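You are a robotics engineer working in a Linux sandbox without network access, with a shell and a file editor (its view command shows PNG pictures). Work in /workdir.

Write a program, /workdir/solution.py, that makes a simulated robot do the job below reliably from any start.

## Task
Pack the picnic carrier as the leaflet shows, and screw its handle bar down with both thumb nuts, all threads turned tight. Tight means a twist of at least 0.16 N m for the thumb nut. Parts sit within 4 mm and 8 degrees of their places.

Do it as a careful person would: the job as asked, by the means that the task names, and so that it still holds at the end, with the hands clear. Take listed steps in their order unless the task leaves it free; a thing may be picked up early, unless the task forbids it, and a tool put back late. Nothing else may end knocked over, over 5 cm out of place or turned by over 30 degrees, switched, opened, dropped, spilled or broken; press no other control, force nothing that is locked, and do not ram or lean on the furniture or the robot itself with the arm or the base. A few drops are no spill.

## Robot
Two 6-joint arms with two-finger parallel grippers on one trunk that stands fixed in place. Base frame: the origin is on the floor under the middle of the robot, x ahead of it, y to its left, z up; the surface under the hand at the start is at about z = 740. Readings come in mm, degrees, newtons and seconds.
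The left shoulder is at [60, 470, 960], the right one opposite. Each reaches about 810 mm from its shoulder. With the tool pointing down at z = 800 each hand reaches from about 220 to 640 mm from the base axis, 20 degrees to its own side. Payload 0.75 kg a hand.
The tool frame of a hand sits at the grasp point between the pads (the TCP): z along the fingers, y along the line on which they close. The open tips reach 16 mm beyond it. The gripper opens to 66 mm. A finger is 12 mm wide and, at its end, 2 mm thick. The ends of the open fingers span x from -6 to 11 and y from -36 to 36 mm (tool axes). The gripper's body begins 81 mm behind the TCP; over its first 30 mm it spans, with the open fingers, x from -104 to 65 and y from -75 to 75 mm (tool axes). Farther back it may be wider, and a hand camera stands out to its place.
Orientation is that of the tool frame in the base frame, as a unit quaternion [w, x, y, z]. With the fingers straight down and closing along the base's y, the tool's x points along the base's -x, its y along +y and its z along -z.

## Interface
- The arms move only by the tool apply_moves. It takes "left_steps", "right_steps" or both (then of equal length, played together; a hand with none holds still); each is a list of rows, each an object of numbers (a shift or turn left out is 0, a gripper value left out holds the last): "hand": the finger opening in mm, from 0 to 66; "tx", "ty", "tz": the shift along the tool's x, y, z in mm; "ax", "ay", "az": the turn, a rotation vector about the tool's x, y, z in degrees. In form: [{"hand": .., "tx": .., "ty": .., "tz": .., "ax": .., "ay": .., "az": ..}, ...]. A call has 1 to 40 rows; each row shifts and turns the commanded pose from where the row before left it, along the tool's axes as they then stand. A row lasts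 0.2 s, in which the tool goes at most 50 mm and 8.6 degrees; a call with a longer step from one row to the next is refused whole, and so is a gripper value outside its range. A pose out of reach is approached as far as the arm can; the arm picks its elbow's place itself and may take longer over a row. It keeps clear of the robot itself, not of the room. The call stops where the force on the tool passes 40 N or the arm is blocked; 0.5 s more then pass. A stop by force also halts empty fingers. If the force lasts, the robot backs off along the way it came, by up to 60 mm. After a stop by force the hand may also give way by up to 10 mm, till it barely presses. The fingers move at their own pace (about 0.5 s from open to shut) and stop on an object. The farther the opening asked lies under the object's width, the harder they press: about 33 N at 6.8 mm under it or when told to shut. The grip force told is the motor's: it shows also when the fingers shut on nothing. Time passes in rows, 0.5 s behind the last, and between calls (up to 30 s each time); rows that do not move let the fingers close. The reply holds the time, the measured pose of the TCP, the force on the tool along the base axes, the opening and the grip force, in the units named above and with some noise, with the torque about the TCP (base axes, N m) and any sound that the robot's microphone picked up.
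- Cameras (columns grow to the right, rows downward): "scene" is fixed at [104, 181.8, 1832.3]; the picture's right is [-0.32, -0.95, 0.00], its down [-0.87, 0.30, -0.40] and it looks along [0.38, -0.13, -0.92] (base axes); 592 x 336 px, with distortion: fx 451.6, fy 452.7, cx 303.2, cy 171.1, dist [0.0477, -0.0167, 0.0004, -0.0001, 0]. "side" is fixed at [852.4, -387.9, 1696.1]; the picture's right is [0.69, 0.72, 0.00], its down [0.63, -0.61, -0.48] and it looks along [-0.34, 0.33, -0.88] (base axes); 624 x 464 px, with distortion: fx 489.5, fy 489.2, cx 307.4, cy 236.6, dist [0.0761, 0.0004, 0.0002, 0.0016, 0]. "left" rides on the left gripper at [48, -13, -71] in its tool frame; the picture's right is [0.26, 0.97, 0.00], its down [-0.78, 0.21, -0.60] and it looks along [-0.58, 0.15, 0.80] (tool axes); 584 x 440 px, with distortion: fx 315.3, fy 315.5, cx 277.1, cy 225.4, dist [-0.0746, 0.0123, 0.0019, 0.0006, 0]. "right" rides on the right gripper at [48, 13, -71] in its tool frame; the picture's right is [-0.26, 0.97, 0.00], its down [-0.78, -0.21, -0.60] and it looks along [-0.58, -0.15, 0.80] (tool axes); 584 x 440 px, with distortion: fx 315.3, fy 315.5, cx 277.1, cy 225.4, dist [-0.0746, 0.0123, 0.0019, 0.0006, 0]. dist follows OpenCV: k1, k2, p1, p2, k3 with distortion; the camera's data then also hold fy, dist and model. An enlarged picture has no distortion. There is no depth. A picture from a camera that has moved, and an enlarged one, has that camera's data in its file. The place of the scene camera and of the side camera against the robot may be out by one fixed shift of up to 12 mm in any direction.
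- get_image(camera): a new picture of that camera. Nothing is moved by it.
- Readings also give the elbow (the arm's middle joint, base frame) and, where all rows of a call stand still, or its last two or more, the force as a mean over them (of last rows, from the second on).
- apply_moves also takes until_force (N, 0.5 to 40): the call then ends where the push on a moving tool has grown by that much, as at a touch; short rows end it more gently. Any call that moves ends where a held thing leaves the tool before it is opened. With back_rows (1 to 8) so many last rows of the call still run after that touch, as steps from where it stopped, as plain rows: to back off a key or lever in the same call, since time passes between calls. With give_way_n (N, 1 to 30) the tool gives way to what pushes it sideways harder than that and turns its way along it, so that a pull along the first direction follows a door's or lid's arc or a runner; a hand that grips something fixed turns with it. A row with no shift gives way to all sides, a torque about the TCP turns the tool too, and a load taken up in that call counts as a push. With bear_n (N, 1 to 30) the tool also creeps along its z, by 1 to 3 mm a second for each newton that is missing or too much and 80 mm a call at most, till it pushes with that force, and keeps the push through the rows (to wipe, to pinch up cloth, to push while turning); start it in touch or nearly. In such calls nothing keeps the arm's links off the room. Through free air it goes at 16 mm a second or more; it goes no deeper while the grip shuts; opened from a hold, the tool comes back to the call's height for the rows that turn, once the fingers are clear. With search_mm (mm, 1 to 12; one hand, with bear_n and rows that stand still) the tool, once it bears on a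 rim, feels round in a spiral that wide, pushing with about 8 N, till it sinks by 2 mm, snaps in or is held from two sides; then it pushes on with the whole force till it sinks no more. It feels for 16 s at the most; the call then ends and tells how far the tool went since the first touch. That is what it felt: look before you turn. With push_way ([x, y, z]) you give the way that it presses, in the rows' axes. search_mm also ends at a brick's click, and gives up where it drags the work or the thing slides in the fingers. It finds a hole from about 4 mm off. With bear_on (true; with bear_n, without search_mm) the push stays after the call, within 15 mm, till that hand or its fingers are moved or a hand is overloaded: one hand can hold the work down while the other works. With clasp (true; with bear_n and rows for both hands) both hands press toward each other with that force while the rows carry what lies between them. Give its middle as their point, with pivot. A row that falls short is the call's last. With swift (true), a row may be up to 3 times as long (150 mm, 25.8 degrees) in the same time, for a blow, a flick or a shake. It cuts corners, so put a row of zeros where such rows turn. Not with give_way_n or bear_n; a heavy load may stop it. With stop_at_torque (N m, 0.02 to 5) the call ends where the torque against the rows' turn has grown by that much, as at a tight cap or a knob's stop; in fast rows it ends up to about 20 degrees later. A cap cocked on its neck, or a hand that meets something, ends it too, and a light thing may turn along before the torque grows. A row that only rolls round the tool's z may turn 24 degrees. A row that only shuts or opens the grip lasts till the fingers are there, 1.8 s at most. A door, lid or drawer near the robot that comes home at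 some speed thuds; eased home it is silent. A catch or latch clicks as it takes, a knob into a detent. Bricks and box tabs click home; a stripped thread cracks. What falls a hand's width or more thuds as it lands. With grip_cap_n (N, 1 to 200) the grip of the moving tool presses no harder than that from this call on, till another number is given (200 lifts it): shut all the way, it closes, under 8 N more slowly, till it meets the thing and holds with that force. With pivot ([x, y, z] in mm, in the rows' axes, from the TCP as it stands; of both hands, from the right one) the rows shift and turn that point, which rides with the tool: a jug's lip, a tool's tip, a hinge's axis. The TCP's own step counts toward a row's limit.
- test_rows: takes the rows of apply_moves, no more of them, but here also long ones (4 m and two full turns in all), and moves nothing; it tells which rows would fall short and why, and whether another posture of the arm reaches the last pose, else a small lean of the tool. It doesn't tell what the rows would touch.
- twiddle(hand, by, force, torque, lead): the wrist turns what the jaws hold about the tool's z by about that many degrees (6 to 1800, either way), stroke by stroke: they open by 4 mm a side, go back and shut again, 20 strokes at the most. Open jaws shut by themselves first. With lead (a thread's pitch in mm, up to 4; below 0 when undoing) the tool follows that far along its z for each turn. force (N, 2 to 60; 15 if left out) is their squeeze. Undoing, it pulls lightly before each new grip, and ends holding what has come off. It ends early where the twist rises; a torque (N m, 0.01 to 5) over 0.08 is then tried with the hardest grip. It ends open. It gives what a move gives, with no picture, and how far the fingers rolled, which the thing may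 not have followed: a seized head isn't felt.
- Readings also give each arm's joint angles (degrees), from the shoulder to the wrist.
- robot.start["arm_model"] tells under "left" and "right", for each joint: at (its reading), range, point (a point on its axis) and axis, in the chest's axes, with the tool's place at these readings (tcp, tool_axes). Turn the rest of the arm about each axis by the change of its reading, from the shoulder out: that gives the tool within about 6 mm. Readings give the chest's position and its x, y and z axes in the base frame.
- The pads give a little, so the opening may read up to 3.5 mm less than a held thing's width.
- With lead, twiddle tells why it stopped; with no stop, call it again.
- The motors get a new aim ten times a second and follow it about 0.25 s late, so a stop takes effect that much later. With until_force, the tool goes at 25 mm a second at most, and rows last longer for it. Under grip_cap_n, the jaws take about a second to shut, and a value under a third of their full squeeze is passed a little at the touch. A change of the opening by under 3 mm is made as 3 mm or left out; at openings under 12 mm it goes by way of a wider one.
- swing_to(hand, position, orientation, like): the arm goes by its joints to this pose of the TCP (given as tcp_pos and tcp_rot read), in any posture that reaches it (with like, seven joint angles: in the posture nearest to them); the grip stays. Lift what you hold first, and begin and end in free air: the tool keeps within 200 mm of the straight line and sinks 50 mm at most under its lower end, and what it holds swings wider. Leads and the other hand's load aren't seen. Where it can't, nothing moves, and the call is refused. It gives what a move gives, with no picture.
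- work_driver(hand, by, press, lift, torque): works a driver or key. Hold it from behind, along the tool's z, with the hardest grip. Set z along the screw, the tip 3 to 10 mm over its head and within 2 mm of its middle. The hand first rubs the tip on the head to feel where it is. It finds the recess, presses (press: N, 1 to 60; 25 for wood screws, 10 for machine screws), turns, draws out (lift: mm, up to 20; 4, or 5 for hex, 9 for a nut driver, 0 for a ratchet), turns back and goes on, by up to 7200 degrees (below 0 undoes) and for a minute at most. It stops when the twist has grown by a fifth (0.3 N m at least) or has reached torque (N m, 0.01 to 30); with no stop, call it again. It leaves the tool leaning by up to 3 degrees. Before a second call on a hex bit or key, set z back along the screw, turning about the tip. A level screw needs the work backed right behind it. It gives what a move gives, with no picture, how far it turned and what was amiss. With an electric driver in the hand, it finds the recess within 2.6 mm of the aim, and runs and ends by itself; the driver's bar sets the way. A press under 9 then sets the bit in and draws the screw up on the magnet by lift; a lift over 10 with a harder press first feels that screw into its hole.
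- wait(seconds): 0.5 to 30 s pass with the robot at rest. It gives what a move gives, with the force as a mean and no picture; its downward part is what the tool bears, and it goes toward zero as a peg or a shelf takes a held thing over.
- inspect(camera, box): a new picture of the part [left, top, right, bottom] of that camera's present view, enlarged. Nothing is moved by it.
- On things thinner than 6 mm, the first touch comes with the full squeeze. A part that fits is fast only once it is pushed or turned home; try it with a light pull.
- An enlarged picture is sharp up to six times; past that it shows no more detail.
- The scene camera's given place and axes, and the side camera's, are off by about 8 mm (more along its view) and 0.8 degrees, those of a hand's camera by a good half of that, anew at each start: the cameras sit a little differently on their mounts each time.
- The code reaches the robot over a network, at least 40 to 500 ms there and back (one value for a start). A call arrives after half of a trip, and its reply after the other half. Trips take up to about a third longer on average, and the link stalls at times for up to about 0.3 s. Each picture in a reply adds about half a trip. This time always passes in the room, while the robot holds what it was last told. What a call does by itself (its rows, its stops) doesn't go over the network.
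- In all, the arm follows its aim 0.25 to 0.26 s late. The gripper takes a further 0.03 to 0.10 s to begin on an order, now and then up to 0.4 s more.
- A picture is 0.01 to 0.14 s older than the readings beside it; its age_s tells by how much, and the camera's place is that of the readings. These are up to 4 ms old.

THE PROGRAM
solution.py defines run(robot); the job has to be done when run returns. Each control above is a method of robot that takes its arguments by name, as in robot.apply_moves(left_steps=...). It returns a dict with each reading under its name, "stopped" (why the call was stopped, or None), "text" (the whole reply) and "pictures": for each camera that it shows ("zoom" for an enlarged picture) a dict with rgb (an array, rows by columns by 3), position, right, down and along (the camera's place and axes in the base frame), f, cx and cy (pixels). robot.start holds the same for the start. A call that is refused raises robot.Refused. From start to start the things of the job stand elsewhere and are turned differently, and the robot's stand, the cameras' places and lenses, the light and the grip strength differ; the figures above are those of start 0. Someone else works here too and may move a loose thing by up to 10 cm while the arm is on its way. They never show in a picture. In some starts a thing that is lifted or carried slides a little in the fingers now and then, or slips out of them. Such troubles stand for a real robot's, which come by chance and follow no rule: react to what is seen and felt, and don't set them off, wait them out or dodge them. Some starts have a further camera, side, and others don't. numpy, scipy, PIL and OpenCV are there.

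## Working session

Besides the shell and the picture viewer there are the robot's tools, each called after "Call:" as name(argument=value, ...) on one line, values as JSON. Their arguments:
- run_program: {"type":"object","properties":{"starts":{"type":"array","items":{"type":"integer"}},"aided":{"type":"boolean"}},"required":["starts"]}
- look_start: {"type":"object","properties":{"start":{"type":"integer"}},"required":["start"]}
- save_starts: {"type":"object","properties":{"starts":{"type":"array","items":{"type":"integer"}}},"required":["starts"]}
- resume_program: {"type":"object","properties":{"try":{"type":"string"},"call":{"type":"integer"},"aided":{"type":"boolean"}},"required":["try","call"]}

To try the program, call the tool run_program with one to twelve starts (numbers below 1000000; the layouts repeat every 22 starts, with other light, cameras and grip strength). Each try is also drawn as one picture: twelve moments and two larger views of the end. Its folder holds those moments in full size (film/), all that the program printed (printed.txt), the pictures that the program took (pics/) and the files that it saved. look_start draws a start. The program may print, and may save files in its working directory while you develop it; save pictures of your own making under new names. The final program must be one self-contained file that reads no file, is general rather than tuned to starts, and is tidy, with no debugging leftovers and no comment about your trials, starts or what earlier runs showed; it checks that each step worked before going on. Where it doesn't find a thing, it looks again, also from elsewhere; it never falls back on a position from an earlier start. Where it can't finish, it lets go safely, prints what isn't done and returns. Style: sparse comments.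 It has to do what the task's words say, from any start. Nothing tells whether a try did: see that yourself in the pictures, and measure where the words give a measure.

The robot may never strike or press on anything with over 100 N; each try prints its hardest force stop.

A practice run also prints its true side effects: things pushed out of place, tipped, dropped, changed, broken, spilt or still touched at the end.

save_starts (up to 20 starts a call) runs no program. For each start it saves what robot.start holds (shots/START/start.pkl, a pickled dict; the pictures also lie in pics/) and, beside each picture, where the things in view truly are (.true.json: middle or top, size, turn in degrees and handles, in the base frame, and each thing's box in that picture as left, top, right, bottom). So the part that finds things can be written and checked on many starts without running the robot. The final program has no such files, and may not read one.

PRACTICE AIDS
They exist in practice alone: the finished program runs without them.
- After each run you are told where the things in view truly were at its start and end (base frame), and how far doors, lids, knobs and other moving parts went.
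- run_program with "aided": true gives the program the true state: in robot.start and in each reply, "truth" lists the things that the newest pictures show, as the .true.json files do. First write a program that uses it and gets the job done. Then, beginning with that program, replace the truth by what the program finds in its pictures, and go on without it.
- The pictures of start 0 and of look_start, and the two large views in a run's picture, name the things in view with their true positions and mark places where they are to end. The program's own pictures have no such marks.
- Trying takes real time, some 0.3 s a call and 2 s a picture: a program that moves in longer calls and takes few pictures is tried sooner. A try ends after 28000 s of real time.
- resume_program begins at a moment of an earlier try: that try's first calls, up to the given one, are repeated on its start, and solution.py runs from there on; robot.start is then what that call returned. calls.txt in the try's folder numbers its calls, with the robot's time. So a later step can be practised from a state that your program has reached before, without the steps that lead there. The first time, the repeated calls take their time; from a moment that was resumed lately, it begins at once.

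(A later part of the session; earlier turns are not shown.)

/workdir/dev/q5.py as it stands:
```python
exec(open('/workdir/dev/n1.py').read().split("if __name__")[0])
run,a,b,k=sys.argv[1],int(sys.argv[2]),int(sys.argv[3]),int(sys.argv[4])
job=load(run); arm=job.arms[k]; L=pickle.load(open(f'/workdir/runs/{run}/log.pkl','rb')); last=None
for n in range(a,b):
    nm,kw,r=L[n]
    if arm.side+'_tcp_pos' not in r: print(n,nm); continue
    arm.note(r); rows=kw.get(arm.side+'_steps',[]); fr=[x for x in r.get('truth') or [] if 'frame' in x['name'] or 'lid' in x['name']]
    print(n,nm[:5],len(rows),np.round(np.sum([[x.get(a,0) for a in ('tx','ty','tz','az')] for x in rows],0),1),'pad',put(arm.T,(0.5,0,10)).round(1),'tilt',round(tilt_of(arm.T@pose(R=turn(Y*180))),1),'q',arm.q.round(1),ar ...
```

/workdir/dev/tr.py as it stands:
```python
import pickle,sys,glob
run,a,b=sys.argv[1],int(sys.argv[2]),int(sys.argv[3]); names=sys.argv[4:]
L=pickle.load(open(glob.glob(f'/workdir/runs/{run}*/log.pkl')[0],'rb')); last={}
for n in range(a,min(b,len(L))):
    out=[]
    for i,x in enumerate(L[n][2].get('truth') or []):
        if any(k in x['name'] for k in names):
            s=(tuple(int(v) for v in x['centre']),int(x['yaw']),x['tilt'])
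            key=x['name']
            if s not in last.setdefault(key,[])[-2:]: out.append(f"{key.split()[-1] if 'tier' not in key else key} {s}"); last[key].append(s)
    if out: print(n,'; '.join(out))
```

```bash
cd /workdir && cat src/f_plan.py
```

```text
HAND = [box(-31, 25, -75, 75, -104, -65), box(25, 67, -25, 25, -92, -66), box(-105, -25, -27, 27, -140, -84),
        box(-30, 30, -30, 30, -230, -104)]
FOREARM = box(-35, 35, -35, 35, 0, 330)
TRUNK = np.mgrid[130:191:20, -640:641:8, 842:843].reshape(3, -1).T


def bodies_of(arm):
    F, T = (arm.base @ link for link in arm.links(arm.q + arm.zero))
    return [(finger_shape(arm.gap), T, 1.0), (Shape(HAND), T, 2.0), (Shape([FOREARM]), F, 5.0)]


def shadow(P):
    """Points round the outline that P has from above."""
    rim = P[ConvexHull(P[:, :2]).vertices] * [1, 1, 0]
    return np.vstack([np.linspace(a, b, int(norm(b - a) / 20) + 1, False) for a, b in zip(rim, np.roll(rim, 1, 0))])


class Thing:
    """T is its pose on the table, held its pose in the hand, seat its pose in the carrier. Once shaken, it may have fallen over."""

    def __init__(self, name, T=None):
        self.name, self.kind, self.T = name, name.split()[-1], T
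        self.shape = SHAPES[self.kind]
        self.held = self.grip = self.seat = self.crown_of = None
        self.hull, self.not_at = Block(self.shape.corners), []
        self.lost, self.shaken, self.tight = T is None, False, False
        self.marks = {colour: np.array(P, float) for colour, P in MARKS[name].items()}
        self.radius, self.height = norm(self.shape.corners[:, :2], axis=1).max(), self.shape.corners[:, 2].max()
        self.footprint = shadow(self.shape.corners)

    def lose(self):
        self.lost = self.shaken = True

    @property
    def state(self):
        return 'fallen ' + self.kind if tilt_of(self.T) > 45 else self.kind

    def holds(self, p, margin=8.0):
        return (self.hull.planes @ np.r_[put(inv(self.T), p), 1]).max() < margin

    @property
    def crown(self):
        """Points all over what shows from above."""
        if self.crown_of is None or np.abs(self.crown_of - self.T).max() > 0.01:
            corners, back = put(self.T, self.shape.corners), inv(self.T)
            low, high = corners.min(0), corners.max(0)
            step = 6 if (high - low).max() < 300 else 15
            sky = np.mgrid[low[0]:high[0]:step, low[1]:high[1]:step, high[2] + 1:high[2] + 2].reshape(3, -1).T
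            drop = self.shape.hit(put(back, sky), np.tile(-back[:3, 2], (len(sky), 1)), 0)
            edges = put(self.T, self.shape.edges(put(back, self.T[:3, 3] + 1e4 * Z), step / 2)[0])
            points = np.vstack([edges, sky[drop < 1e4] - drop[drop < 1e4, None] * Z])
            points = points[np.argsort(-points[:, 2])]
            self.crown_points = points[np.unique(np.round(points[:, :2] / 3), axis=0, return_index=True)[1]]
            self.crown_of = self.T.copy()
        return self.crown_points


def rise_over(blocks, T, points, margin):
    """How far the blocks at T have to rise to pass over the points."""
    rise, back = 0.0, inv(T)
    for block in blocks:
        corners = put(T, block.corners)
        low, high = corners.min(0) - margin, corners.max(0) + margin
        near = points[(points > low).all(1) & (points[:, 0] < high[0]) & (points[:, 1] < high[1])]
        if len(near):
            enter, leave = block.span(put(back, near), -back[None, :3, 2], margin)
            rise = max(rise, leave[enter < leave].max(initial=0))
    return rise


def rise_of_hand(T, gap, points, margin):
    return max(rise_over(finger_shape(round(gap)).solids, T, points, margin), rise_over(HAND, T, points, margin + 3))


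def over_table(blocks, T):
    return min((block.corners @ T[2, :3]).min() for block in blocks) + T[2, 3] - TABLE


def rise_of(arm, q, gap, points, margin, load=None):
    F, T = (arm.base @ link for link in arm.links(q + arm.zero))
    rise = max(rise_of_hand(T, gap, points, margin), rise_over([FOREARM], F, points, margin + 10))
    if load is None:
        return rise
    return max(rise, rise_over([load.hull], T @ load.held, points, margin), margin - over_table([load.hull], T @ load.held))


def tightness(T, gap, points):
    """The cost of the hand coming straight down to T among the points."""
    if over_table(HAND, T) < 8 or over_table(finger_shape(round(gap)).solids, T) < 1.5:
        return np.inf
    for margin, cost in ((1.5, np.inf), (3, 7), (4.5, 3), (7, 1.2), (10, 0.4)):
        if rise_of_hand(T, gap, points, margin):
            return cost
    return 0.0


def strain(arm, T):
    """How awkward the postures for the tool poses T are."""
    q = arm.joints(T)
    over = np.stack([(45 - q[..., 2]) / 12, np.abs(q[..., 3]) / 45, (np.abs(q[..., 5]) - 110) / 35, (q[..., 4] - 110) / 10,
                     (30 - q[..., 4]) / 10, (q[..., 2] - 140) / 10])
    return np.where(arm.reaches(q), np.square(np.maximum(over, 0)).sum(0), np.inf)


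class Grip:
    """A way to hold a thing: G is the tool's pose in the thing's axes; the fingers close along the bearing."""

    def __init__(self, point, bearing, tilt, width, room=20, cost=0.0, pad=(3, 0, 10), cant=0.0, ease=1):
        R = spin(2, bearing - 90.0) @ spin(0, cant) @ spin(1, 180.0 + tilt)
        self.G, self.pad, self.tilt, self.width = pose(point - R @ pad, R), np.array(pad, float), np.hypot(tilt, cant), width
        self.opening, self.cost = min(width + room, 66), cost + (self.tilt / 20 / ease) ** 2


# To turn a part upright: its width, and where along its axis it is held from its top's side and from its foot's.
RIGHTING = {'fallen flask': (44, 55, 45), 'fallen shaker': (28, 45, 30), 'fallen cup': (40.5, 13, 10), 'fallen nut': (27, 10, 7.3)}


@functools.lru_cache(None)
def grips_on(kind):
    """Rows of grips that differ only by the thing's symmetry."""
    tilts = (0, 10, -10, 20, -20, 30, -30, 42, -42, 54, -54)

    def around(step, point, width, tilts=tilts, start=0, span=360, **options):
        return [[Grip(spin(2, float(a)) @ point, a + start, tilt, width, **options) for a in range(0, span, step)] for tilt in tilts]

    if kind in RIGHTING:
        width, *heights = RIGHTING[kind]
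        rows = [row for tilt in (42, 48, 54, 70, 90, 110, 132, 138)
                for row in around(15, (0, 0, heights[tilt > 90]), width, (tilt, -tilt), room=12, pad=(3, 0, 12), ease=3)]
    elif kind == 'frame':
        rows = [[Grip((5.5, 0, 18 + abs(tilt) / 16), a, tilt, 5.3)] for a in (0, 180) for tilt in tilts]
        rows += [[Grip((x, 0, 152), a, tilt, 10.8, cost=6)] for x in (POST, -POST) for a in (0, 180) for tilt in tilts]
    elif kind == 'tier':
        rows = around(90, (52.55, 0, 30), 4.8) + around(90, (52.55, 0, 30), 4.8, start=180)
    elif kind == 'divider':
        rows = around(90, (0, 22, 22), 3.9, room=16) + around(90, (0, 22, 22), 3.9, start=180, room=16)
    elif kind == 'lid':
        rows = [row for start in (0, 30, 60) for row in around(90, (0, 0, 20), 23, start=start)]
    elif kind == 'bar':
        rows = around(180, (0, 0, 41), 10.8, start=90)
        rows += [row for cant in (15, -15, 30, -30) for row in around(180, (0, 0, 42.5), 10.8, tilts[:5], 90, cost=3, cant=cant)]
    elif kind == 'shaker':
        rows = around(15, (0, 0, 64), 28) + around(15, (0, 0, 76.5), 8.6, (-14,), room=12, cost=1, pad=(3, 0, 13))
    elif kind == 'nut':
        rows = around(15, (0, 0, 9.5), 27, (0,), pad=(0.5, 0, 10)) + around(15, (0, 0, 10.5), 27, tilts[1:])
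    else:
        rows = around(15, (0, 0, 103), 25) if kind == 'flask' else around(15, (0, 0, 14), 41)
    return np.array(rows)


def of_grips(kind, name):
    return np.array([[getattr(grip, name) for grip in row] for row in grips_on(kind)])


def strains(arms, kind, poses):
    """The costs of all grips on a thing at the poses, by pose, arm, row and grip. A lying thing is best taken by its sides."""
    G = of_grips(kind, 'G')
    costs = np.full((len(poses), len(arms), *G.shape[:2]), np.inf)
    for k in range(0, len(poses), 200):
        some = poses[k:k + 200, None, None]
        T = some @ G
        cant = np.abs(T[..., 2, 1]) * (np.abs(some[..., 2, 2]) < 0.5)
        fine = (T[..., 2, 2] < -0.55) & (cant < 0.55)
        for a, arm in enumerate(arms):
            costs[k:k + 200, a][fine] = strain(arm, T[fine]) + 40 * cant[fine] ** 2
    return costs


def fitting_costs(arms, kind):
    """Things are fitted best with the hand upright, a nut only so, and a tier with the camera outside its wall."""
    tilt, aside = of_grips(kind, 'tilt'), np.linalg.inv(of_grips(kind, 'G'))[..., 1, 3]
    blind = np.array([(kind == 'tier') & (aside * arm.eye[1, 3] > 0) for arm in arms])
    return np.where(tilt > (0 if kind == 'nut' else 30), np.inf, (tilt / 14) ** 2) + 15 * blind


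class Reach:
    """The costs of the grips on a thing at some poses. Obstacles are looked at only when a grip is about to be chosen."""

    def __init__(self, arms, kind, poses, points, fitting=False):
        self.arms, self.kind, self.points, self.fitting = arms, kind, points, fitting
        self.poses = np.reshape(poses, (-1, 4, 4))
        self.costs = strains(arms, kind, self.poses) + (fitting_costs(arms, kind) if fitting else 0)
        self.cost, self.grips = self.costs.min(3), {}

    def add(self, costs):
        """Add a cost for each pose."""
        self.costs += costs[:, None, None, None]
        self.cost = self.costs.min(3)

    def resolve(self, n, a, row):
        """Find the best grip of a row. True if that was done before."""
        if (n, a, row) in self.grips:
            return True
        arm, costs, best = self.arms[a], self.costs[n, a, row], (np.inf, None)
        for k in np.argsort(costs):
            grip = grips_on(self.kind)[row, k]
            if costs[k] >= best[0]:
                break
            T = self.poses[n] @ grip.G
            cost = costs[k] + tightness(T, grip.width + RELEASE if self.fitting else grip.opening, self.points)
            if cost < best[0] and not rise_over([FOREARM], arm.base @ arm.links(arm.joints(T))[0], self.points, 15):
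                best = cost, grip
        self.cost[n, a, row], self.grips[n, a, row] = best
        return False

    def taking_costs(self):
        """By arm and row, at the first pose."""
        for a, row in np.ndindex(self.cost.shape[1:]):
            self.resolve(0, a, row)
        return self.cost[0] + of_grips(self.kind, 'cost')[:, 0]


Transfer = collections.namedtuple('Transfer', 'cost stops arm take leave T')


def relay(source, target, betweens=(), stop_cost=0.0, least=0):
    """The first of the cheapest transfers from source to target. The thing may stop at the poses between, the last stop's first."""
    taking = of_grips(source.kind, 'cost')[:, 0]
    while True:
        onward, from_stop = [target.cost.min(0, initial=np.inf)], []
        for between in betweens:
            from_stop.append(between.cost + taking + onward[-1] + stop_cost[:, None, None])
            onward.append((between.cost + from_stop[-1].min((1, 2), keepdims=True)).min(0, initial=np.inf))
        totals = source.cost[0] + taking + np.array(onward)
        totals[:least] = np.inf
        stops, a, row = np.unravel_index(totals.argmin(), totals.shape)
        if totals.min() == np.inf:
            return Transfer(np.inf, *[None] * 5)
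        chain = [(source, 0, a, row)]
        for between, costs in list(zip(betweens, from_stop))[:stops][::-1]:
            n = (between.cost[:, a, row] + costs.min((1, 2))).argmin()
            chain.append((between, n, a, row))
            a, row = np.unravel_index(costs[n].argmin(), costs[n].shape)
            chain.append((between, n, a, row))
        chain.append((target, target.cost[:, a, row].argmin(), a, row))
        if all([reach.resolve(*at) for reach, *at in chain]):
            (_, *start), (reach, *end) = chain[:2]
            return Transfer(totals.min(), stops, source.arms[start[1]], source.grips[tuple(start)], reach.grips[tuple(end)],
                            reach.poses[end[0]])


def free_spots(thing, desk, points, keep_off, stance=np.eye(4)):
    """Poses on the desk where the thing could rest, and the cost of putting it down there."""
    spots = np.array([level(p, yaw) for p in grid(np.maximum(desk[0] + 15, (275, -560)), np.minimum(desk[1], (640, 560)), 30)
                      for yaw in range(0, (thing.shape.period or 1) if stance[2, 2] > 0.5 else 360, 30)])
    rims = spots[:, None, :2, 3] + shadow(put(stance, thing.hull.corners))[:, :2] @ np.swapaxes(spots[:, :2, :2], 1, 2)
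    room, away = (cKDTree(P[:, :2]).query(rims)[0].min(1) for P in (points, keep_off))
    good = (room > 18) & (away > elbow_room(thing) + 12) & ((rims > desk[0]) & (rims < desk[1])).all((1, 2))
    return spots[good] @ stance, REGRIP + 3 * np.maximum(1 - room[good] / 60, 0)


def elbow_room(thing):
    """How far from the carrier a loose thing has to stand."""
    return 50 if thing.height > 60 else 15


def slide_path(A, B, count):
    yaw = wrap(yaw_of(B) - yaw_of(A))
    return np.array([level(A[:3, 3] + s * (B - A)[:3, 3], yaw_of(A) + s * yaw) for s in np.linspace(0, 1, count)])


def in_the_way(paths, thing):
    """Whether the frame, moved along the paths, would touch the thing or end too near it."""
    P = (put(thing.T, thing.footprint)[:, :2] - paths[..., None, :2, 3]) @ paths[..., :2, :2]
    gaps = norm(np.maximum(np.abs(P) - [127, 68], 0), axis=-1).min(-1)
    return (gaps.min(-1) < np.clip(gaps[..., 0] - 1, 1, 12)) | (gaps[..., -1] < elbow_room(thing))


@functools.lru_cache(None)
def carrier_before(name):
    """Points over the carrier, in the frame's axes, as it is when this part's turn comes."""
    done = itertools.takewhile(lambda step: step[0] != name, STEPS)
    return np.vstack([Thing('frame', pose()).crown] + [Thing(part, pose(seat)).crown for part, seats in done for seat in seats])


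def taking_costs(arms, part, things):
    points = np.vstack([TRUNK] + [thing.crown for thing in things if thing is not part])
    return Reach(arms, part.state, part.T, points).taking_costs()


def choose_station(arms, desk, frame, things):
    """Where the frame stands best for the whole job, counting the work of getting it there."""
    places = [level(p, yaw) for p in grid((max(desk[0, 0] + 55, 340), -120), (500, 170), 20) for yaw in range(0, 360, 15)]
    places = np.array([frame.T] + [T for T in places if put(T, frame.footprint)[:, 0].min() > desk[0, 0] - 15])
    paths = np.array([slide_path(frame.T, T, 13) for T in places])
    moves = offset(places, frame.T)
    total = norm(moves[:, :2], axis=1) / 80 + np.abs(moves[:, 5]) / 50 + 4 * (np.arange(len(places)) > 0)
    takes = {thing: taking_costs(arms, thing, [frame] + things) for thing in things if thing.name in dict(STEPS)}
    for name, seats in STEPS:
        parts, costs = [thing for thing in things if thing.name == name], {}
        kind, carrier = parts[0].kind, carrier_before(name) + Z * TABLE
        regrips = REGRIP * (1 + (1 - np.eye(2)) * (1.6 if kind == 'nut' else 0.6))
        for seat in seats:
            T, extra = pose(seat + Z * FITS[kind].early), fitting_costs(arms, kind)
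            for row, k in np.argwhere(extra[0] < np.inf):
                grip = grips_on(kind)[row, k]
                extra[:, row, k] += tightness(shifted(T, Z * TABLE) @ grip.G, grip.width + RELEASE, carrier)
            leave = (strains(arms, kind, places @ T) + extra).min(3)
            for part in parts:
                take = takes[part] if takes[part].min() < np.inf else taking_costs(arms, part, []) + REGRIP
                twice = (take.min(1).clip(0, 40)[:, None] + regrips + leave.min(2)[:, None]).min((1, 2))
                costs[part, seat] = np.where(in_the_way(paths, part), twice + 1, np.minimum((take + leave).min((1, 2)), twice))
        total += np.min([sum(costs[pair] for pair in zip(order, seats)) for order in itertools.permutations(parts)], 0)
    choose_station.total = total #D
    if total.min() == np.inf:
        raise Trouble('there is no place where the hands could reach all of the carrier')
    hemmed = [part for part in takes if takes[part].min() == np.inf > taking_costs(arms, part, []).min()]
    best = places[np.argsort(total)[:min(200, (total < np.inf).sum())]]
    return next((T for T in best if all(taking_costs(arms, part, [Thing('frame', T)]).min() < np.inf for part in hemmed)), best[0])


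def within_reach(arm, T):
    """Joint positions for the tool poses. Where the hand would fall short, it leans outwards about the foot of its load."""
    q, axis = arm.joints(T), unit(np.cross(T[:, :3, 3] - arm.shoulder, Z))
    foot = pose(arm.load.held[:3, 3]) if arm.load else np.eye(4)
    for lean in np.arange(1, 50, 1.0):
        short = (q[:, 2] < arm.LOW[2]) | (q[:, 4] > arm.HIGH[4])
        if not short.any():
            break
        leaning = T[short] @ foot
        leaning[:, :3, :3] = turn(lean * axis[short]) @ leaning[:, :3, :3]
        q[short] = arm.joints(leaning @ inv(foot))
    return q


def route(arm, goal, points, gap, margin=18.0):
    """Joint positions that lead up, over all the points and down to the joint position goal."""
    start, ends = arm.q, [arm.T, arm.tool(goal)]
    count = int(np.abs(goal - start).max() / 4 + norm((ends[1] - ends[0])[:2, 3]) / 20) + 2
    across = arm.tool(np.linspace(start, goal, count))
    across[:, 2, 3] = np.linspace(ends[0][2, 3], ends[1][2, 3], count)
    slope = 25 * np.abs(np.subtract.outer(np.arange(count), np.arange(count))).clip(1) - 25
    for _ in range(4):
        rises = np.array([rise_of(arm, q, gap, points, margin, arm.load) for q in within_reach(arm, across)])
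        if rises.max() < 2:
            break
        across[:, 2, 3] = (across[:, 2, 3] + rises - slope).max(1)
    legs = [np.linspace(a, b, int(abs(a[2, 3] - b[2, 3]) / 10) + 2) for a, b in ((ends[0], across[0]), (across[-1], ends[1]))]
    return within_reach(arm, np.concatenate([legs[0], across, legs[1]]))


def timed(arm, path, speed):
    """The path cut into rows, with gentle ends."""
    T = arm.tool(path)
    length = np.maximum(norm(np.diff(T[:, :3, 3], axis=0), axis=1), (np.abs(np.diff(path, axis=0)) * [6, 6, 6, 6, 6, 4]).max(1))
    along = np.r_[0, np.cumsum(length + 1e-6)]
    pace = np.ones(max(int(np.ceil(along[-1] / (0.2 * speed))), 1))
    pace = np.convolve(pace, [1, 2, 1])
    stops = np.cumsum(pace) / pace.sum() * along[-1]
    return np.array([np.interp(stops, along, joint) for joint in path.T]).T
```

```bash
cd /workdir && cat src/b_parts.py; awk '$1>=826 && $1<=1060' runs/043_start70/trace.txt | cut -c1-190 | grep -v 'calib\|register\|  carrier' | head -120
```

```text
TABLE = 740.0
DESK = np.array([[200.0, -640.0], [800.0, 700.0]])
ON_TABLE, ADRIFT = np.array([15, 15, 0.6, 0.15, 0.15, 8]), np.array([15, 15, 15, 10, 10, 10])
SQUARE, POST, POST_TOP, STUD_TOP, BASE = -47.15, 119.3, 172.4, 192.0, 12.0


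class Shape:
    """Solids that move as one. Glossy sides mirror what they stand on, so edges at the heights in `mute` are not used."""

    def __init__(self, solids, mute=(), period=0, contrast=8):
        self.solids, self.mute, self.period, self.contrast = solids, mute, period, contrast
        self.corners = np.vstack([solid.corners for solid in solids])

    def edges(self, eye, step):
        out = []
        for k, solid in enumerate(self.solids):
            for P, D, rim in solid.edges(eye, step):
                out.append(np.c_[P, D, np.full(len(P), rim), np.full(len(P), k)])
        out = np.vstack(out)
        for k, z in self.mute:
            out = out[~(np.isin(out[:, 7], k) & (np.abs(out[:, 2] - z) < 0.1))]
        return out[:, :3], out[:, 3:6], out[:, 6] > 0

    def hit(self, P, D, margin):
        return np.min([solid.hit(P, D, margin) for solid in self.solids], 0)


class Group:
    """Several shapes, each at its pose."""

    def __init__(self, members):
        self.members, self.contrast = members, members[0][0].contrast

    def edges(self, eye, step):
        found = [(T, *shape.edges(put(inv(T), eye), step)) for shape, T in self.members]
        return (np.vstack([put(T, P) for T, P, _, _ in found]), np.vstack([D @ T[:3, :3].T for T, _, D, _ in found]),
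                np.concatenate([rim for *_, rim in found]))

    def hit(self, P, D, margin):
        return np.min([shape.hit(put(inv(T), P), D @ T[:3, :3], margin) for shape, T in self.members], 0)


def walls(x, outer, inner, z0, z1):
    return [box(x - outer, x + outer, inner, outer, z0, z1), box(x - outer, x + outer, -outer, -inner, z0, z1),
            box(x - outer, x - inner, -inner, inner, z0, z1), box(x + inner, x + outer, -inner, inner, z0, z1)]


def ring(x, y, inner, outer, z0, z1):
    return Lathe([(inner, z0), (outer, z0), (outer, z1), (inner, z1), (inner, z0)], pose((x, y, 0)))


def frame_shape():
    solids = [box(-127, 127, -68, 68, 0, BASE)] + walls(SQUARE, 55.25, 50, BASE, 18.2)
    solids += [ring(47, y, 22.9, 27.25, BASE, 29.3) for y in (33.06, -33.06)] + [ring(91, 0, 14.65, 18.4, BASE, 29.3)]
    for x in (POST, -POST):
        stud = [(0, POST_TOP), (2.9, POST_TOP), (2.9, STUD_TOP - 0.8), (2.1, STUD_TOP), (0, STUD_TOP)]
        solids += [box(x - 5.4, x + 5.4, -17.7, 17.7, BASE, POST_TOP), Lathe(stud, pose((x, 0, 0)))]
    return Shape(solids, [(0, 0), (range(1, 12), BASE), ((9, 11), POST_TOP)], 360)


def bar_shape():
    solids = [box(-131.15, 131.15, -17.8, 17.8, 0, 10.5), Lathe([(5.4, -40), (5.4, 40)], pose((0, 0, 43.3), turn(Y * 90)))]
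    for side in (1, -1):
        solids += [ring(side * POST, 0, 3.6, 3.7, 10.5, 10.52),
                   Lathe([(0, 10.5), (7.8, 10.5), (7.8, 13.6), (5.4, 13.6), (5.4, 33)], pose((side * 50.15, 0, 0)))]
    return Shape(solids, [((3, 5), 10.5)], 180)


@functools.lru_cache(None)
def finger_shape(gap):
    rows = [(16, -1.7, 8.3, -0.1, 1.7), (-29, -17.6, 17.3, 4.4, 21.8), (-43, -23, 25, 5.5, 25), (-56, -29, 28, 6, 26),
            (-66, -24, 24, 6, 26)]
    return Shape([Block([(x, side * (gap / 2 + y), z) for z, x0, x1, y0, y1 in part for x in (x0, x1) for y in (y0, y1)])
                  for part in (rows[:2], rows[1:]) for side in (1, -1)])


class Tips(Shape):
    """The outline of the fingers' ends."""

    def __init__(self, gap):
        super().__init__(finger_shape(gap).solids[:2])

    def edges(self, eye, step):
        P, D, rim = super().edges(eye, step)
        keep = rim & (P[:, 2] > -12)
        return P[keep], D[keep], rim[keep]


SHAPES = {
    'frame': frame_shape(),
    'tier': Shape(walls(0, 54.93, 50.17, 4.6, 46) + [box(-50.17, 50.17, -50.17, 50.17, 4.6, 8.2)], period=90),
    'divider': Shape([box(-48.86, 48.86, -1.94, 1.94, 0, 31), box(-1.94, 1.94, -48.86, 48.86, 0, 31)], [((0, 1), 0)], 90),
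    'lid': Shape([box(-54.9, 54.9, -54.9, 54.9, 4, 10), Lathe([(0, 10), (10.7, 10), (12.07, 26.7), (10.6, 29), (0, 29)])],
                 [(1, 10)], 90),
    'shaker': Shape([Lathe([(0, 0), (14.06, 0), (14.06, 69.7), (12.6, 71.5), (0, 71.5)]),
                     Lathe([(0, 71.5), (3.7, 71.5), (4.9, 80), (0, 80)])], contrast=5),
    'flask': Shape([Lathe([(0, 0), (20.5, 0), (22, 2), (22, 74.6), (19.07, 85.5), (12.4, 94.3), (12.4, 106), (0, 106)]),
                    Lathe([(0, 106), (12.75, 106), (12.75, 112.6), (10.6, 116), (0, 116)])]),
    'cup': Shape([Lathe([(0, 20), (14, 20), (18.5, 0), (21.54, 0), (19.05, 19.8), (16, 25), (12, 26), (12, 29), (0, 29)])]),
    'bar': bar_shape(),
    'nut': Shape([Lathe([(0, 9), (3, 9), (3, 0), (9.5, 0), (9.5, 2.6), (13.5, 5.4), (13.5, 14.9), (12.5, 16), (0, 16)])]),
    'leaflet': Shape([Block([(y + d, x, z) for x in (-210, 210) for y, z in ((-96.5, 0), (56.5, 265)) for d in (0, 1)])],
                     period=360),
}


# How far a round part is turned from upright when it has fallen over.
FALLEN = {'flask': (90,), 'shaker': (90,), 'cup': (97.2, 180), 'nut': (90, 180)}


def touching(kind, R):
    return pose(-Z * (SHAPES[kind].corners @ R[2]).min(), R)


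def stances(kind):
    """The poses in which a thing may rest on the plane z = 0, upright first."""
    return [np.eye(4)] + [touching(kind, turn(Y * angle)) for angle in FALLEN.get(kind, ())]


def resting(kind, T):
    """The pose at rest on the table that is nearest to T."""
    S = min(stances(kind), key=lambda S: abs(tilt_of(S) - tilt_of(T)))
    yaw = np.degrees(np.arctan2(T[1, 2], T[0, 2])) if abs(S[2, 2]) < 0.5 else yaw_of(T) * (S[2, 2] > 0)
    return level((*T[:2, 3], TABLE), yaw) @ S


def aground(kind, T):
    rest = resting(kind, T)
    return T[2, 3] < rest[2, 3] + 3 and norm(T[:3, 2] - rest[:3, 2]) < 0.09


def circle(r, z, count, x=0.0, y=0.0):
    return [(x + r * np.cos(a), y + r * np.sin(a), z) for a in np.arange(count) * 2 * np.pi / count]


def square(half, z, x=0.0):
    return [(x + a, b, z) for t in (-0.55 * half, 0.55 * half) for a, b in ((half, t), (-half, t), (t, half), (t, -half))]


# Log brightness, red over green and blue over green, against the table's wood, and how much each varies; also in glare.
WOOD = np.array([5.0, 0.16, -0.3])
COLOURS = {
    'red': [((-0.75, 0.78, 0.03), (0.4, 0.32, 0.17)), ((-0.3, 0.3, 0.2), (0.3, 0.15, 0.12)), ((-1.7, 0.9, -0.1), (0.4, 0.3, 0.1))],
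    'black': [((-1.25, -0.04, 0.16), (0.45, 0.13, 0.16)), ((-0.5, -0.12, 0.27), (0.35, 0.08, 0.09)),
              ((-0.3, -0.24, 0.48), (0.25, 0.07, 0.1))],
    'green': [((-0.35, -0.42, -0.26), (0.5, 0.15, 0.3))], 'pink': [((-0.05, 0.27, 0.33), (0.45, 0.17, 0.11))],
    'white': [((0.35, -0.13, 0.22), (0.35, 0.08, 0.1))], 'gold': [((-0.85, 0.15, -0.9), (0.4, 0.1, 0.33))],
    'grey': [((-0.43, 0, 0.02), (0.22, 0.07, 0.1)), ((-0.28, -0.11, 0.2), (0.28, 0.06, 0.09))],
    'cork': [((-0.12, 0.06, -0.12), (0.22, 0.05, 0.07))],
    'straw': [((-0.2, 0.03, -0.13), (0.28, 0.06, 0.09))], 'paper': [((0.15, -0.08, 0.17), (0.35, 0.08, 0.1))],
}

MARKS = {
    'frame': {'red': square(52.6, 18.2, SQUARE) + circle(25, 29.3, 4, 47, 33) + circle(25, 29.3, 4, 47, -33),
              'black': circle(30, BASE, 4, SQUARE) + [(x, y, BASE) for x in (-115, -50, 15, 105) for y in (-62, 62)]},
    'divider': {'red': circle(15, 31, 4) + circle(30, 31, 4) + circle(44, 31, 4)},
    'lid': {'black': circle(24, 10, 6) + square(49, 10), 'red': circle(5, 29, 3)},
    'shaker': {'red': circle(1.5, 78, 3), 'straw': circle(8, 40, 4) + circle(9, 66, 4)},
    'flask': {'grey': circle(14, 30, 4) + circle(16, 68, 4), 'cork': circle(6, 113, 3)},
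    'cup': {'red': circle(7, 26, 3) + circle(15.5, 18, 6)},
    'bar': {'black': [(x, y, 10.5) for x in (-110, -75, 75, 110) for y in (-10, 10)], 'gold': [(x, 0, 47) for x in (-30, 0, 30)]},
    'nut': {'gold': circle(8, 13, 5)},
    'leaflet': {'paper': [(-97 + 153 * s, x, 265 * s) for s in (0.03, 0.3, 0.6, 0.85) for x in (-203, -105, 105, 203)]},
    **{colour + ' tier': {colour: square(52.5, 46) + square(35, 8.2)} for colour in ('green', 'white', 'pink')},
}

# The leaflet's steps: the parts and their seats in the frame's axes.
STEPS = [('green tier', [(SQUARE, 0, 14.7)]), ('divider', [(SQUARE, 0, 23.0)]), ('white tier', [(SQUARE, 0, 57.0)]),
         ('pink tier', [(SQUARE, 0, 99.1)]), ('lid', [(SQUARE, 0, 141.2)]), ('shaker', [(91, 0, 14.0)]),
         ('flask', [(47, 33.06, 14.0), (47, -33.06, 14.0)]), ('cup', [(47, 33.06, 110.0), (47, -33.06, 110.0)]),
         ('bar', [(0, 0, POST_TOP)]), ('nut', [(POST, 0, POST_TOP + 10.5), (-POST, 0, POST_TOP + 10.5)])]

# How far above its seat a part enters and is let go, how far it is first tried, and its wiggle, in mm and degrees.
Fitting = collections.namedtuple('Fitting', 'depth early probe sway twist')
FITS = {'tier': Fitting(4.2, 0, 6, 0.8, 0.8), 'divider': Fitting(38, 0, 6, 0.5, 0), 'lid': Fitting(4, 0, 6, 0.8, 0.8),
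        'shaker': Fitting(15.3, 7, 6, 1.0, 0), 'flask': Fitting(15.3, 0, 6, 0.8, 0), 'cup': Fitting(19, 0, 12, 0, 0),
        'bar': Fitting(19.6, 0, 12, 0, 1.3), 'nut': Fitting(9.1, 4, 0, 0, 0)}
SHALLOW = ('tier', 'lid')
RELEASE, REGRIP = 9, 5
826 RESULT bar 0.38 0.70 [-1.11 -0.41  1.2  -0.36  0.61  0.52]
826 fetch nut 0.40 0 [253.86  18.31]
828 spot nut 0.35 0.62 [ 0.12  0.42 -0.01 -0.   -0.   -0.  ] 0.97
830   near nut 0.30 0.49 1.00 125 [ 0.18  0.34 -0.08 -0.01 -0.01  0.  ]
834 took nut right tilt 0.00 gap 26.10 [-1.04 -0.13 -0.73  0.02 -0.21 -0.37] q [  19.   53.   74.   -2.   51. -100.]
836   held 0.45 129 [-1.06 -0.09 -0.88  0.   -0.13  0.01] gap 26.10
838   held 0.49 126 [-0.96 -0.15 -1.    0.09 -0.05  0.01] gap 26.10
841   aligned [ 0.04  0.03 11.44]
843   held 0.49 128 [-0.96 -0.11 -1.03  0.15  0.    0.01] gap 26.10
843   turned [-0.05 -0.05  5.23] 0.07
848 RESULT nut 0.44 0.54 [  0.34  -0.46   6.98  -0.23   0.15 117.21]
851   nut 0.47 [ 0.5  -0.66 -0.1 ]
854   before [0.16 0.59 0.14]
855   soft 26.50
856   grip [-1.04 -0.13 -1.94] 26.10 up 6.98
858   stroke 0.09 26.10 144.23
861   nut 0.47 [ 0.03 -0.04 -0.18]
862   before [ 0.45  0.33 -0.13]
863   soft 25.70
864   grip [ 0.17  0.15 -3.31] 25.40 up 6.17
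866   stroke 0.13 25.40 145.17
869   nut 0.42 [ 0.16 -0.12 -0.14]
871   before [ 0.18  0.41 -0.2 ]
872   soft 26.50
873   grip [-0.01  0.27 -3.57] 25.70 up 5.37
875   stroke 0.11 25.70 144.93
878   nut 0.46 [ 0.19 -0.14 -0.17]
885   before [ 0.71  0.32 -1.1 ]
886   soft 26.50
887   grip [0.59 0.33 2.09] 26.10 up 4.56
889   stroke 0.13 26.10 144.23
892   nut 0.41 [ 0.27 -0.36 -0.13]
896   before [-0.11 -0.88 -0.13]
897   soft 25.70
898   grip [0.39 0.46 1.64] 25.40 up 3.76
900   stroke 0.07 25.40 145.39
903   nut 0.41 [ 0.53 -0.17 -0.11]
910   before [0.81 0.23 0.19]
911   soft 26.50
912   grip [1.41 1.12 2.04] 26.10 up 2.95
914   stroke 0.12 26.10 145.68
917   nut 0.43 [ 0.45 -0.06 -0.18]
920   before [ 0.42  0.3  -0.14]
921   soft 26.50
922   grip [2.31 1.41 2.92] 26.10 up 2.14
924   stroke 0.16 25.70 145.16
927   nut 0.42 [ 0.41 -0.1  -0.08]
930   before [-0.19 -0.02 -0.53]
931   soft 26.10
932   grip [ 0.01  0.12 -0.53] 25.70 up 1.34
934 STOP right stopped in row 5 (right hand): the torque grew by the amount asked; the commanded pose is now the measured one
934   met -0.21 25.70 63.81
938   nut 0.47 [ 0.19 -0.31 -0.09]
944   before [-0.34 -0.48 -0.7 ]
945   soft 26.10
946   grip [ 0.43 -0.54 -0.83] 25.70 up 1.16
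956   twists 0.12 [0.   0.07 0.1  0.13 0.18 0.18 0.17 0.24 0.25 0.26] 25.70 25.40
961 fetch nut 1.62 0 [ 457.88 -102.25]
963 spot nut 0.45 0.65 [-0.7   1.32  0.01  0.   -0.   -0.  ] 1.03
965   near nut 0.34 0.50 1.01 125 [ 0.13 -0.1   0.16 -0.   -0.01  0.  ]
968 took nut right tilt 0.00 gap 26.10 [ 0.43 -0.27  0.42  0.19 -0.15  0.3 ] q [  10.   67.   48.   -1.   64. -110.]
970   held 0.45 142 [ 1.31 -0.05 -3.17 -0.03  0.83 -0.  ] gap 26.10
972   held 0.47 143 [ 1.33 -0.06 -3.22 -0.04  0.84 -0.  ] gap 26.10
976   aligned [ 0.57 -0.06 11.65]
978   held 0.50 139 [ 1.16 -0.03 -3.29  0.04  0.98  0.  ] gap 26.10
978   turned [ 0.17 -0.71  7.44] 0.12
981 STOP right stopped in row 4 (right hand): the held thing left the tool; the commanded pose is now the measured one
981 AGAIN the nut slipped from the hand
993 search nut 0.34 [ 546.54 -143.19  740.  ] 0.00
993   leads [(0.34, [547.0, -143.0, 740.0], 0), (0.58, [456.0, -102.0, 930.0], 1)]
1002   study nut 0.35 [ 455.4  -108.63  929.59] 0.63
1002   study nut 0.35 [ 455.4  -108.63  929.59] 0.63
1002   study nut 0.35 [ 455.4  -108.63  929.59] 0.63
1002 searched
1002 put right nut 0.63 1.27 0 0.00
1005 spot nut 0.24 0.48 [ 0.04  0.41 -0.21 -0.   -0.01  0.  ] 0.96
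1007   near nut 0.27 0.54 0.99 123 [-0.19 -0.02  0.12  0.01 -0.01  0.  ]
1011 took nut right tilt 0.00 gap 26.10 [-0.24  0.42 -2.05  0.23 -0.    0.03] q [  43.   52.   39.   -2.   89. -107.]
1012 STOP right stopped in row 32 (right hand): the force on the tool passed its limit at 43 N (the readings are from after th
1012 AGAIN the right arm did not get where it was sent
1015 STOP right stopped in row 7 (right hand): the held thing left the tool; the commanded pose is now the measured one
1015 AGAIN the nut slipped from the hand
1027 search nut 0.29 [ 576.35 -153.45  740.  ] 0.00
1027   leads [(0.29, [576.0, -153.0, 740.0], 0), (0.35, [580.0, -162.0, 741.0], 22)]
1037   study nut 0.00 [ 580.25 -161.45  741.02] 21.95
1037   study nut 0.00 [ 580.25 -161.45  741.02] 21.95
1037   study nut 0.00 [ 580.25 -161.45  741.02] 21.95
1037 searched
1049 search nut None None None
1049   leads [(0.22, [412.0, -80.0, 940.0], 113)]
1058   study nut 0.15 [368.58 -91.33 905.65] 77.37
1058   study nut 0.15 [368.58 -91.33 905.65] 77.37
1058   study nut 0.15 [368.58 -91.33 905.65] 77.37
1058 searched
```

```bash
cd /workdir && cat src/d_arm.py; sed -n '976,984p' runs/043_start70/calls.txt | cut -c1-220; python3 dev/q5.py 043_start70 976 983 1; python3 dev/tr.py 043_start70 975 1020 nut frame bar
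```

```text
def spin(axis, a):
    """Rotation matrices about a coordinate axis for an array of angles."""
    c, s = np.cos(np.radians(a)), np.sin(np.radians(a))
    R = np.zeros(np.shape(a) + (3, 3))
    i, j = (axis + 1) % 3, (axis + 2) % 3
    R[..., axis, axis], R[..., i, i], R[..., j, j], R[..., j, i], R[..., i, j] = 1, c, c, s, -s
    return R


class Chain:
    """Kinematics of one arm: bearing, shoulder, elbow, forearm roll, wrist pitch, tool roll."""
    LOW = np.array([-170, -88, 22, -100, 4, -160.0])
    HIGH = np.array([170, 78, 160, 100, 123, 160.0])

    def __init__(self, model, chest):
        p = np.array(model['point'], float)
        self.shoulder = p[1] + np.round(chest)
        self.upper, self.fore, self.hand = norm(p[3] - p[1]), norm(p[5] - p[3]), norm(model['tcp'] - p[5])

    def reaches(self, q):
        return ((q >= self.LOW) & (q <= self.HIGH)).all(-1)

    def links(self, q):
        """The poses of the forearm, at the elbow, and of the tool."""
        base = spin(2, q[..., 0])
        F, T = np.zeros((2,) + q.shape[:-1] + (4, 4)) + np.eye(4)
        F[..., :3, :3] = base @ spin(1, q[..., 1] + q[..., 2])
        F[..., :3, 3] = self.shoulder + self.upper * (base @ spin(1, q[..., 1]))[..., 2]
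        T[..., :3, :3] = F[..., :3, :3] @ spin(2, q[..., 3]) @ spin(1, q[..., 4]) @ spin(2, q[..., 5])
        T[..., :3, 3] = F[..., :3, 3] + self.fore * F[..., :3, 2] + self.hand * T[..., :3, 2]
        return F, T

    def fk(self, q):
        return self.links(q)[1]

    def ik(self, T):
        d = T[..., :3, 3] - self.hand * T[..., :3, 2] - self.shoulder
        a, b, c = self.upper, self.fore, norm(d, axis=-1)
        bearing = np.degrees(np.arctan2(d[..., 1], d[..., 0]))
        bend = np.arccos(np.clip((c * c - a * a - b * b) / (2 * a * b), -1, 0.96))
        lean = np.degrees(np.arccos(d[..., 2] / c) - np.arctan2(b * np.sin(bend), a + b * np.cos(bend)))
        bend = np.degrees(bend)
        R = np.swapaxes(spin(2, bearing) @ spin(1, lean + bend), -1, -2) @ T[..., :3, :3]
        wrist = np.degrees([np.arctan2(R[..., 1, 2], R[..., 0, 2]), np.arccos(np.clip(R[..., 2, 2], -1, 1)),
                            np.arctan2(R[..., 2, 1], -R[..., 2, 0])])
        return np.stack([bearing, lean, bend, *wrist], -1)

    def sag(self, q):
        F, T = self.links(q)
        e, w, t = (np.hypot(*(p - self.shoulder)[:2]) for p in (F[:3, 3], put(F, Z * self.fore), T[:3, 3]))
        e *= np.sign(q[1])
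        return np.array([0, 1.42e-3 * 0.85 * (e + w + 0.47 * t), 1.67e-3 * (0.85 * w + 0.4 * t - 1.25 * e), 0, 0, 0])


class Trouble(Exception):
    """The job can't go on."""


    """The step in hand has to be planned anew."""


def between(A, B, s):
    return nudged(A, s * offset(B, A))


class Arm(Chain):
    """One arm. Poses are true ones: the joints' zero errors, sag and slack are made up for here."""
    SLACK = np.array([0.28, 0.68, 0.35, 0.05, 0.05, 0.35])

    def __init__(self, robot, side):
        start = robot.start
        super().__init__(start['arm_model'][side], start['chest position'])
        self.robot, self.side, self.both = robot, side, [self]
        self.base, self.zero, self.bias, self.lean = np.eye(4), np.zeros(6), np.zeros(6), np.zeros(6)
        self.note(start)
        self.told_eye = inv(self.read) @ View(start['pictures'][side]).told
        self.eye, self.levers = self.told_eye, np.zeros((0, 7))
        self.aim, self.load, self.parked = None, None, False

    def note(self, reply):
        w, x, y, z = reply[self.side + '_tcp_rot']
        self.read = pose(reply[self.side + '_tcp_pos'], Rotation.from_quat([x, y, z, w]).as_matrix())
        self.gap, self.twist = reply[self.side + '_finger_gap'], -self.read[:3, 2] @ reply[self.side + '_wrist_torque']
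        self.angles = reply[self.side + '_joint angles']

    def call(self, control, **arguments):
        reply = control(**arguments)
        for arm in self.both:
            arm.note(reply)
        if self.load:
            self.load.T = self.T @ self.load.held
        if reply['stopped']: trace('STOP', self.side, reply['stopped'][:110]) #D
        return reply

    def tool(self, q):
        return self.base @ self.fk(q + self.zero)

    def joints(self, T):
        return self.ik(inv(self.base) @ T) - self.zero

    @property
    def q(self):
        return self.ik(self.read)

    @property
    def T(self):
        return self.tool(self.q)

    def look(self, box=None):
        """The camera's told place is the newest reading, once its lever and its fixed shift against the TCP's are taken off."""
        view = photograph(self.robot, self.side, box)
        place, R = view.told[:3, 3], view.told[:3, :3] @ self.told_eye[:3, :3].T
        self.levers = np.vstack([self.levers, np.c_[R, np.eye(3), place - self.read[:3, 3]]])
        apart = self.levers[-3:, :6] @ np.linalg.lstsq(self.levers[:, :6], self.levers[:, 6], rcond=None)[0]
        self.read = pose(place - apart, R)
        view.joints, view.gap = self.q, self.gap
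        return self.hang(view)

    def hang(self, view):
        """Give a view of this hand's camera its pose, by the present calibration."""
        view.tool = self.tool(view.joints)
        view.T, view.bodies = view.tool @ self.eye, [(finger_shape(view.gap), view.tool, 1.0)]
        return view

    def command(self, q):
        return self.fk(q - self.sag(q) + self.bias + self.lean * self.SLACK)

    def sync(self):
        """Set the robot's own aim, which no reading tells, to where the arm stands. Only in free air."""
        self.lean = np.zeros(6)
        for _ in range(5):
            self.aim = self.command(np.clip(self.q, self.LOW, self.HIGH))
            x, y, z, w = Rotation.from_matrix(self.aim[:3, :3]).as_quat().tolist()
            try:
                return self.call(self.robot.swing_to, hand=self.side, position=self.aim[:3, 3].tolist(),
                                 orientation=[w, x, y, z], like=list(self.angles))
            except self.robot.Refused:
                row = dict(zip(('tx', 'ty', 'tz'), (20 * self.read[2, :3]).tolist()))
                self.call(self.robot.apply_moves, **{self.side + '_steps': [row]})
        raise Trouble(f'the {self.side} arm is stuck')

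    def send(self, rows, gap=None, **options):
        """Run the rows. False if a torque limit stopped them; any other stop, or a lost load, is a mishap."""
        if gap is not None:
            rows[0]['hand'] = float(gap)
        self.parked = False
        for k in range(0, len(rows), 40):
            reply, load = self.call(self.robot.apply_moves, **{self.side + '_steps': rows[k:k + 40]}, **options), self.load
            if reply['stopped']:
                self.lean = np.zeros(6)
                self.aim = self.command(self.q)
            if load and self.gap < 0.45 * load.grip.width:
                self.load = None
                load.lose()
                raise Again(f'the {load.name} slipped from the hand')
            if reply['stopped'] and 'stop_at_torque' in options:
                return False
            if reply['stopped'] or 'out of reach' in reply['text']:
                if not reply['stopped']: trace('REACH', reply['text'][reply['text'].index('out of reach'):][:150], self.q) #D
                raise Again(f'the {self.side} arm did not get where it was sent')
        return True

    def play(self, aims, gap=None, **options):
        rows = []
        for aim in aims:
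            step = offset(aim, self.aim)
            parts, start = int(max(norm(step[:3]) / 48, norm(step[3:]) / 8.3)) + 1, self.aim
            for k in range(1, parts + 1):
                D, self.aim = inv(self.aim) @ between(start, aim, k / parts), between(start, aim, k / parts)
                rows.append(dict(zip(('tx', 'ty', 'tz', 'ax', 'ay', 'az'), np.r_[D[:3, 3], turn_of(D[:3, :3])].tolist())))
        return self.send(rows, gap, **options)

    def roll(self, angle, step=23.0, **options):
        count = int(np.ceil(abs(angle) / step)) or 1
        self.aim, self.lean[5] = self.aim @ pose(R=turn(Z * angle)), np.sign(angle)
        return self.send([{'az': float(angle) / count} for _ in range(count)], **options)

    def follow(self, path, gap=None, learn=True, **options):
        """Run through joint positions, one a row."""
        aims, last = [], self.q
        path = np.clip(path, self.LOW - 3, self.HIGH + 3)
        for q in path:
            moving = np.abs(q - last) > 0.04
            self.lean, last = np.where(moving, np.sign(q - last), self.lean), np.where(moving, q, last)
            aims.append(self.command(q))
        self.play(aims, gap, **options)
        if learn:
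            self.bias = np.clip(self.bias + 0.5 * np.clip(path[-1] - self.q, -0.7, 0.7), -0.8, 0.8)

    def line(self, T, speed=100.0, start=None):
        """Joint positions along a straight line, with gentle ends."""
        start = self.T if start is None else start
        step = offset(T, start)
        n = int(np.ceil(7.5 * max(norm(step[:3]), 3 * norm(step[3:]), 0.01) / speed))
        s = np.arange(1, n + 1) / n
        return self.joints(np.array([nudged(start, step * k * k * (3 - 2 * k)) for k in s]))

    def move(self, T, speed=100.0, **options):
        self.follow(self.line(T, speed), **options)

    def settle(self, T, within=0.6, point=(0, 0, 0), tries=7):
        """Correct until a point of the tool is where the pose T would have it, asking less with each try."""
        for k in range(tries):
            miss, ease = put(T, point) - put(self.T, point), 1 + 0.2 * k
            if norm(miss * [1, 1, 0.5]) < within * ease and norm(offset(T, self.T)[3:]) < 0.6 * ease:
                break
            self.follow([self.joints(T)])

    def fingers(self, gap, **options):
        self.play([self.aim] * 2, gap, **options)
976 2113.7 s apply_moves
977 2122.4 s apply_moves
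978 2122.8 s get_image
979 2126.1 s apply_moves
980 2135.2 s apply_moves
981 2137.3 s apply_moves
982 2138.4 s swing_to
983 2142.7 s apply_moves
984 2143.1 s get_image
976 apply 1 [ 0.4 -0.   0.6  0.9] pad [ 455.2 -101.2  940.2] tilt 1.0 q [  43.1   53.    36.    -0.7   90.5 -130.1] 26.1 [((359, -45, 836), 0), ((399, -67, 895), 0)]
977 apply 38 [ -9.3   0.8   7.9 277.4] pad [ 456.9 -102.9  935.4] tilt 0.9 q [ 43.3  53.   37.   -2.1  89.6 147.6] 26.1 [((359, -45, 836), 0), ((399, -67, 895), 0)]
978 get_image
979 apply 5 [ -0.2   0.6 -15.3   0.1] pad [ 455.6 -104.5  936.6] tilt 1.8 q [ 43.3  53.6  35.5  -2.   91.5 147.6] 26.1 [((358, -46, 836), 0), ((398, -68, 896), 0)]
980 apply 40 [  -2.6    0.5  -20.6 -198.4] pad [ 455.1 -107.1  946. ] tilt 2.2 q [ 42.8  53.8  33.5  -1.   93.8 -50.5] 25.7 [((358, -48, 836), 0), ((398, -72, 896), 0)]
981 apply 16 [ -0.4  -0.2  -6.9 -79.6] pad [ 458.4 -106.2  958.2] tilt 0.8 q [ 42.6  53.2  32.2  -1.1  94.3 -66.7] 0.0 [((359, -48, 836), 0), ((398, -72, 895), 0)]
982 swing 0 0.0 pad [ 457.9 -106.8  958.5] tilt 1.0 q [ 42.7  53.3  32.   -1.1  94.6 -66.6] 0.0 [((359, -48, 836), 0), ((398, -72, 895), 0)]
975 frame ((359, -45, 836), 151, 0); bar ((360, -45, 938), 151, 0); nut ((255, 13, 931), -165, 0); nut ((462, -103, 942), 174, 0)
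976 nut ((462, -102, 941), 174, 1)
977 nut ((255, 13, 931), -165, 0); nut ((463, -103, 936), -103, 0)
979 frame ((358, -46, 836), 150, 0); bar ((359, -46, 938), 151, 0); nut ((462, -104, 937), -103, 0)
980 frame ((358, -48, 836), 149, 0); bar ((359, -48, 938), 150, 0); nut ((256, 13, 931), -166, 0); nut ((460, -109, 937), 79, 0)
981 frame ((359, -48, 836), 149, 0); bar ((360, -49, 938), 150, 0); nut ((256, 12, 931), -166, 0); nut ((461, -109, 937), 84, 0)
1012 frame ((372, -80, 837), 163, 1); bar ((374, -81, 939), 163, 1); nut ((259, -46, 934), -153, 1); nut ((487, -115, 936), -64, 1)
1013 frame ((373, -86, 836), 163, 0); bar ((375, -86, 938), 163, 0); nut ((260, -51, 931), -153, 0); nut ((487, -121, 936), -65, 0)
1015 frame ((374, -87, 836), 163, 0); bar ((375, -87, 938), 163, 0); nut ((260, -52, 931), -153, 0); nut ((488, -122, 936), -96, 0)
```

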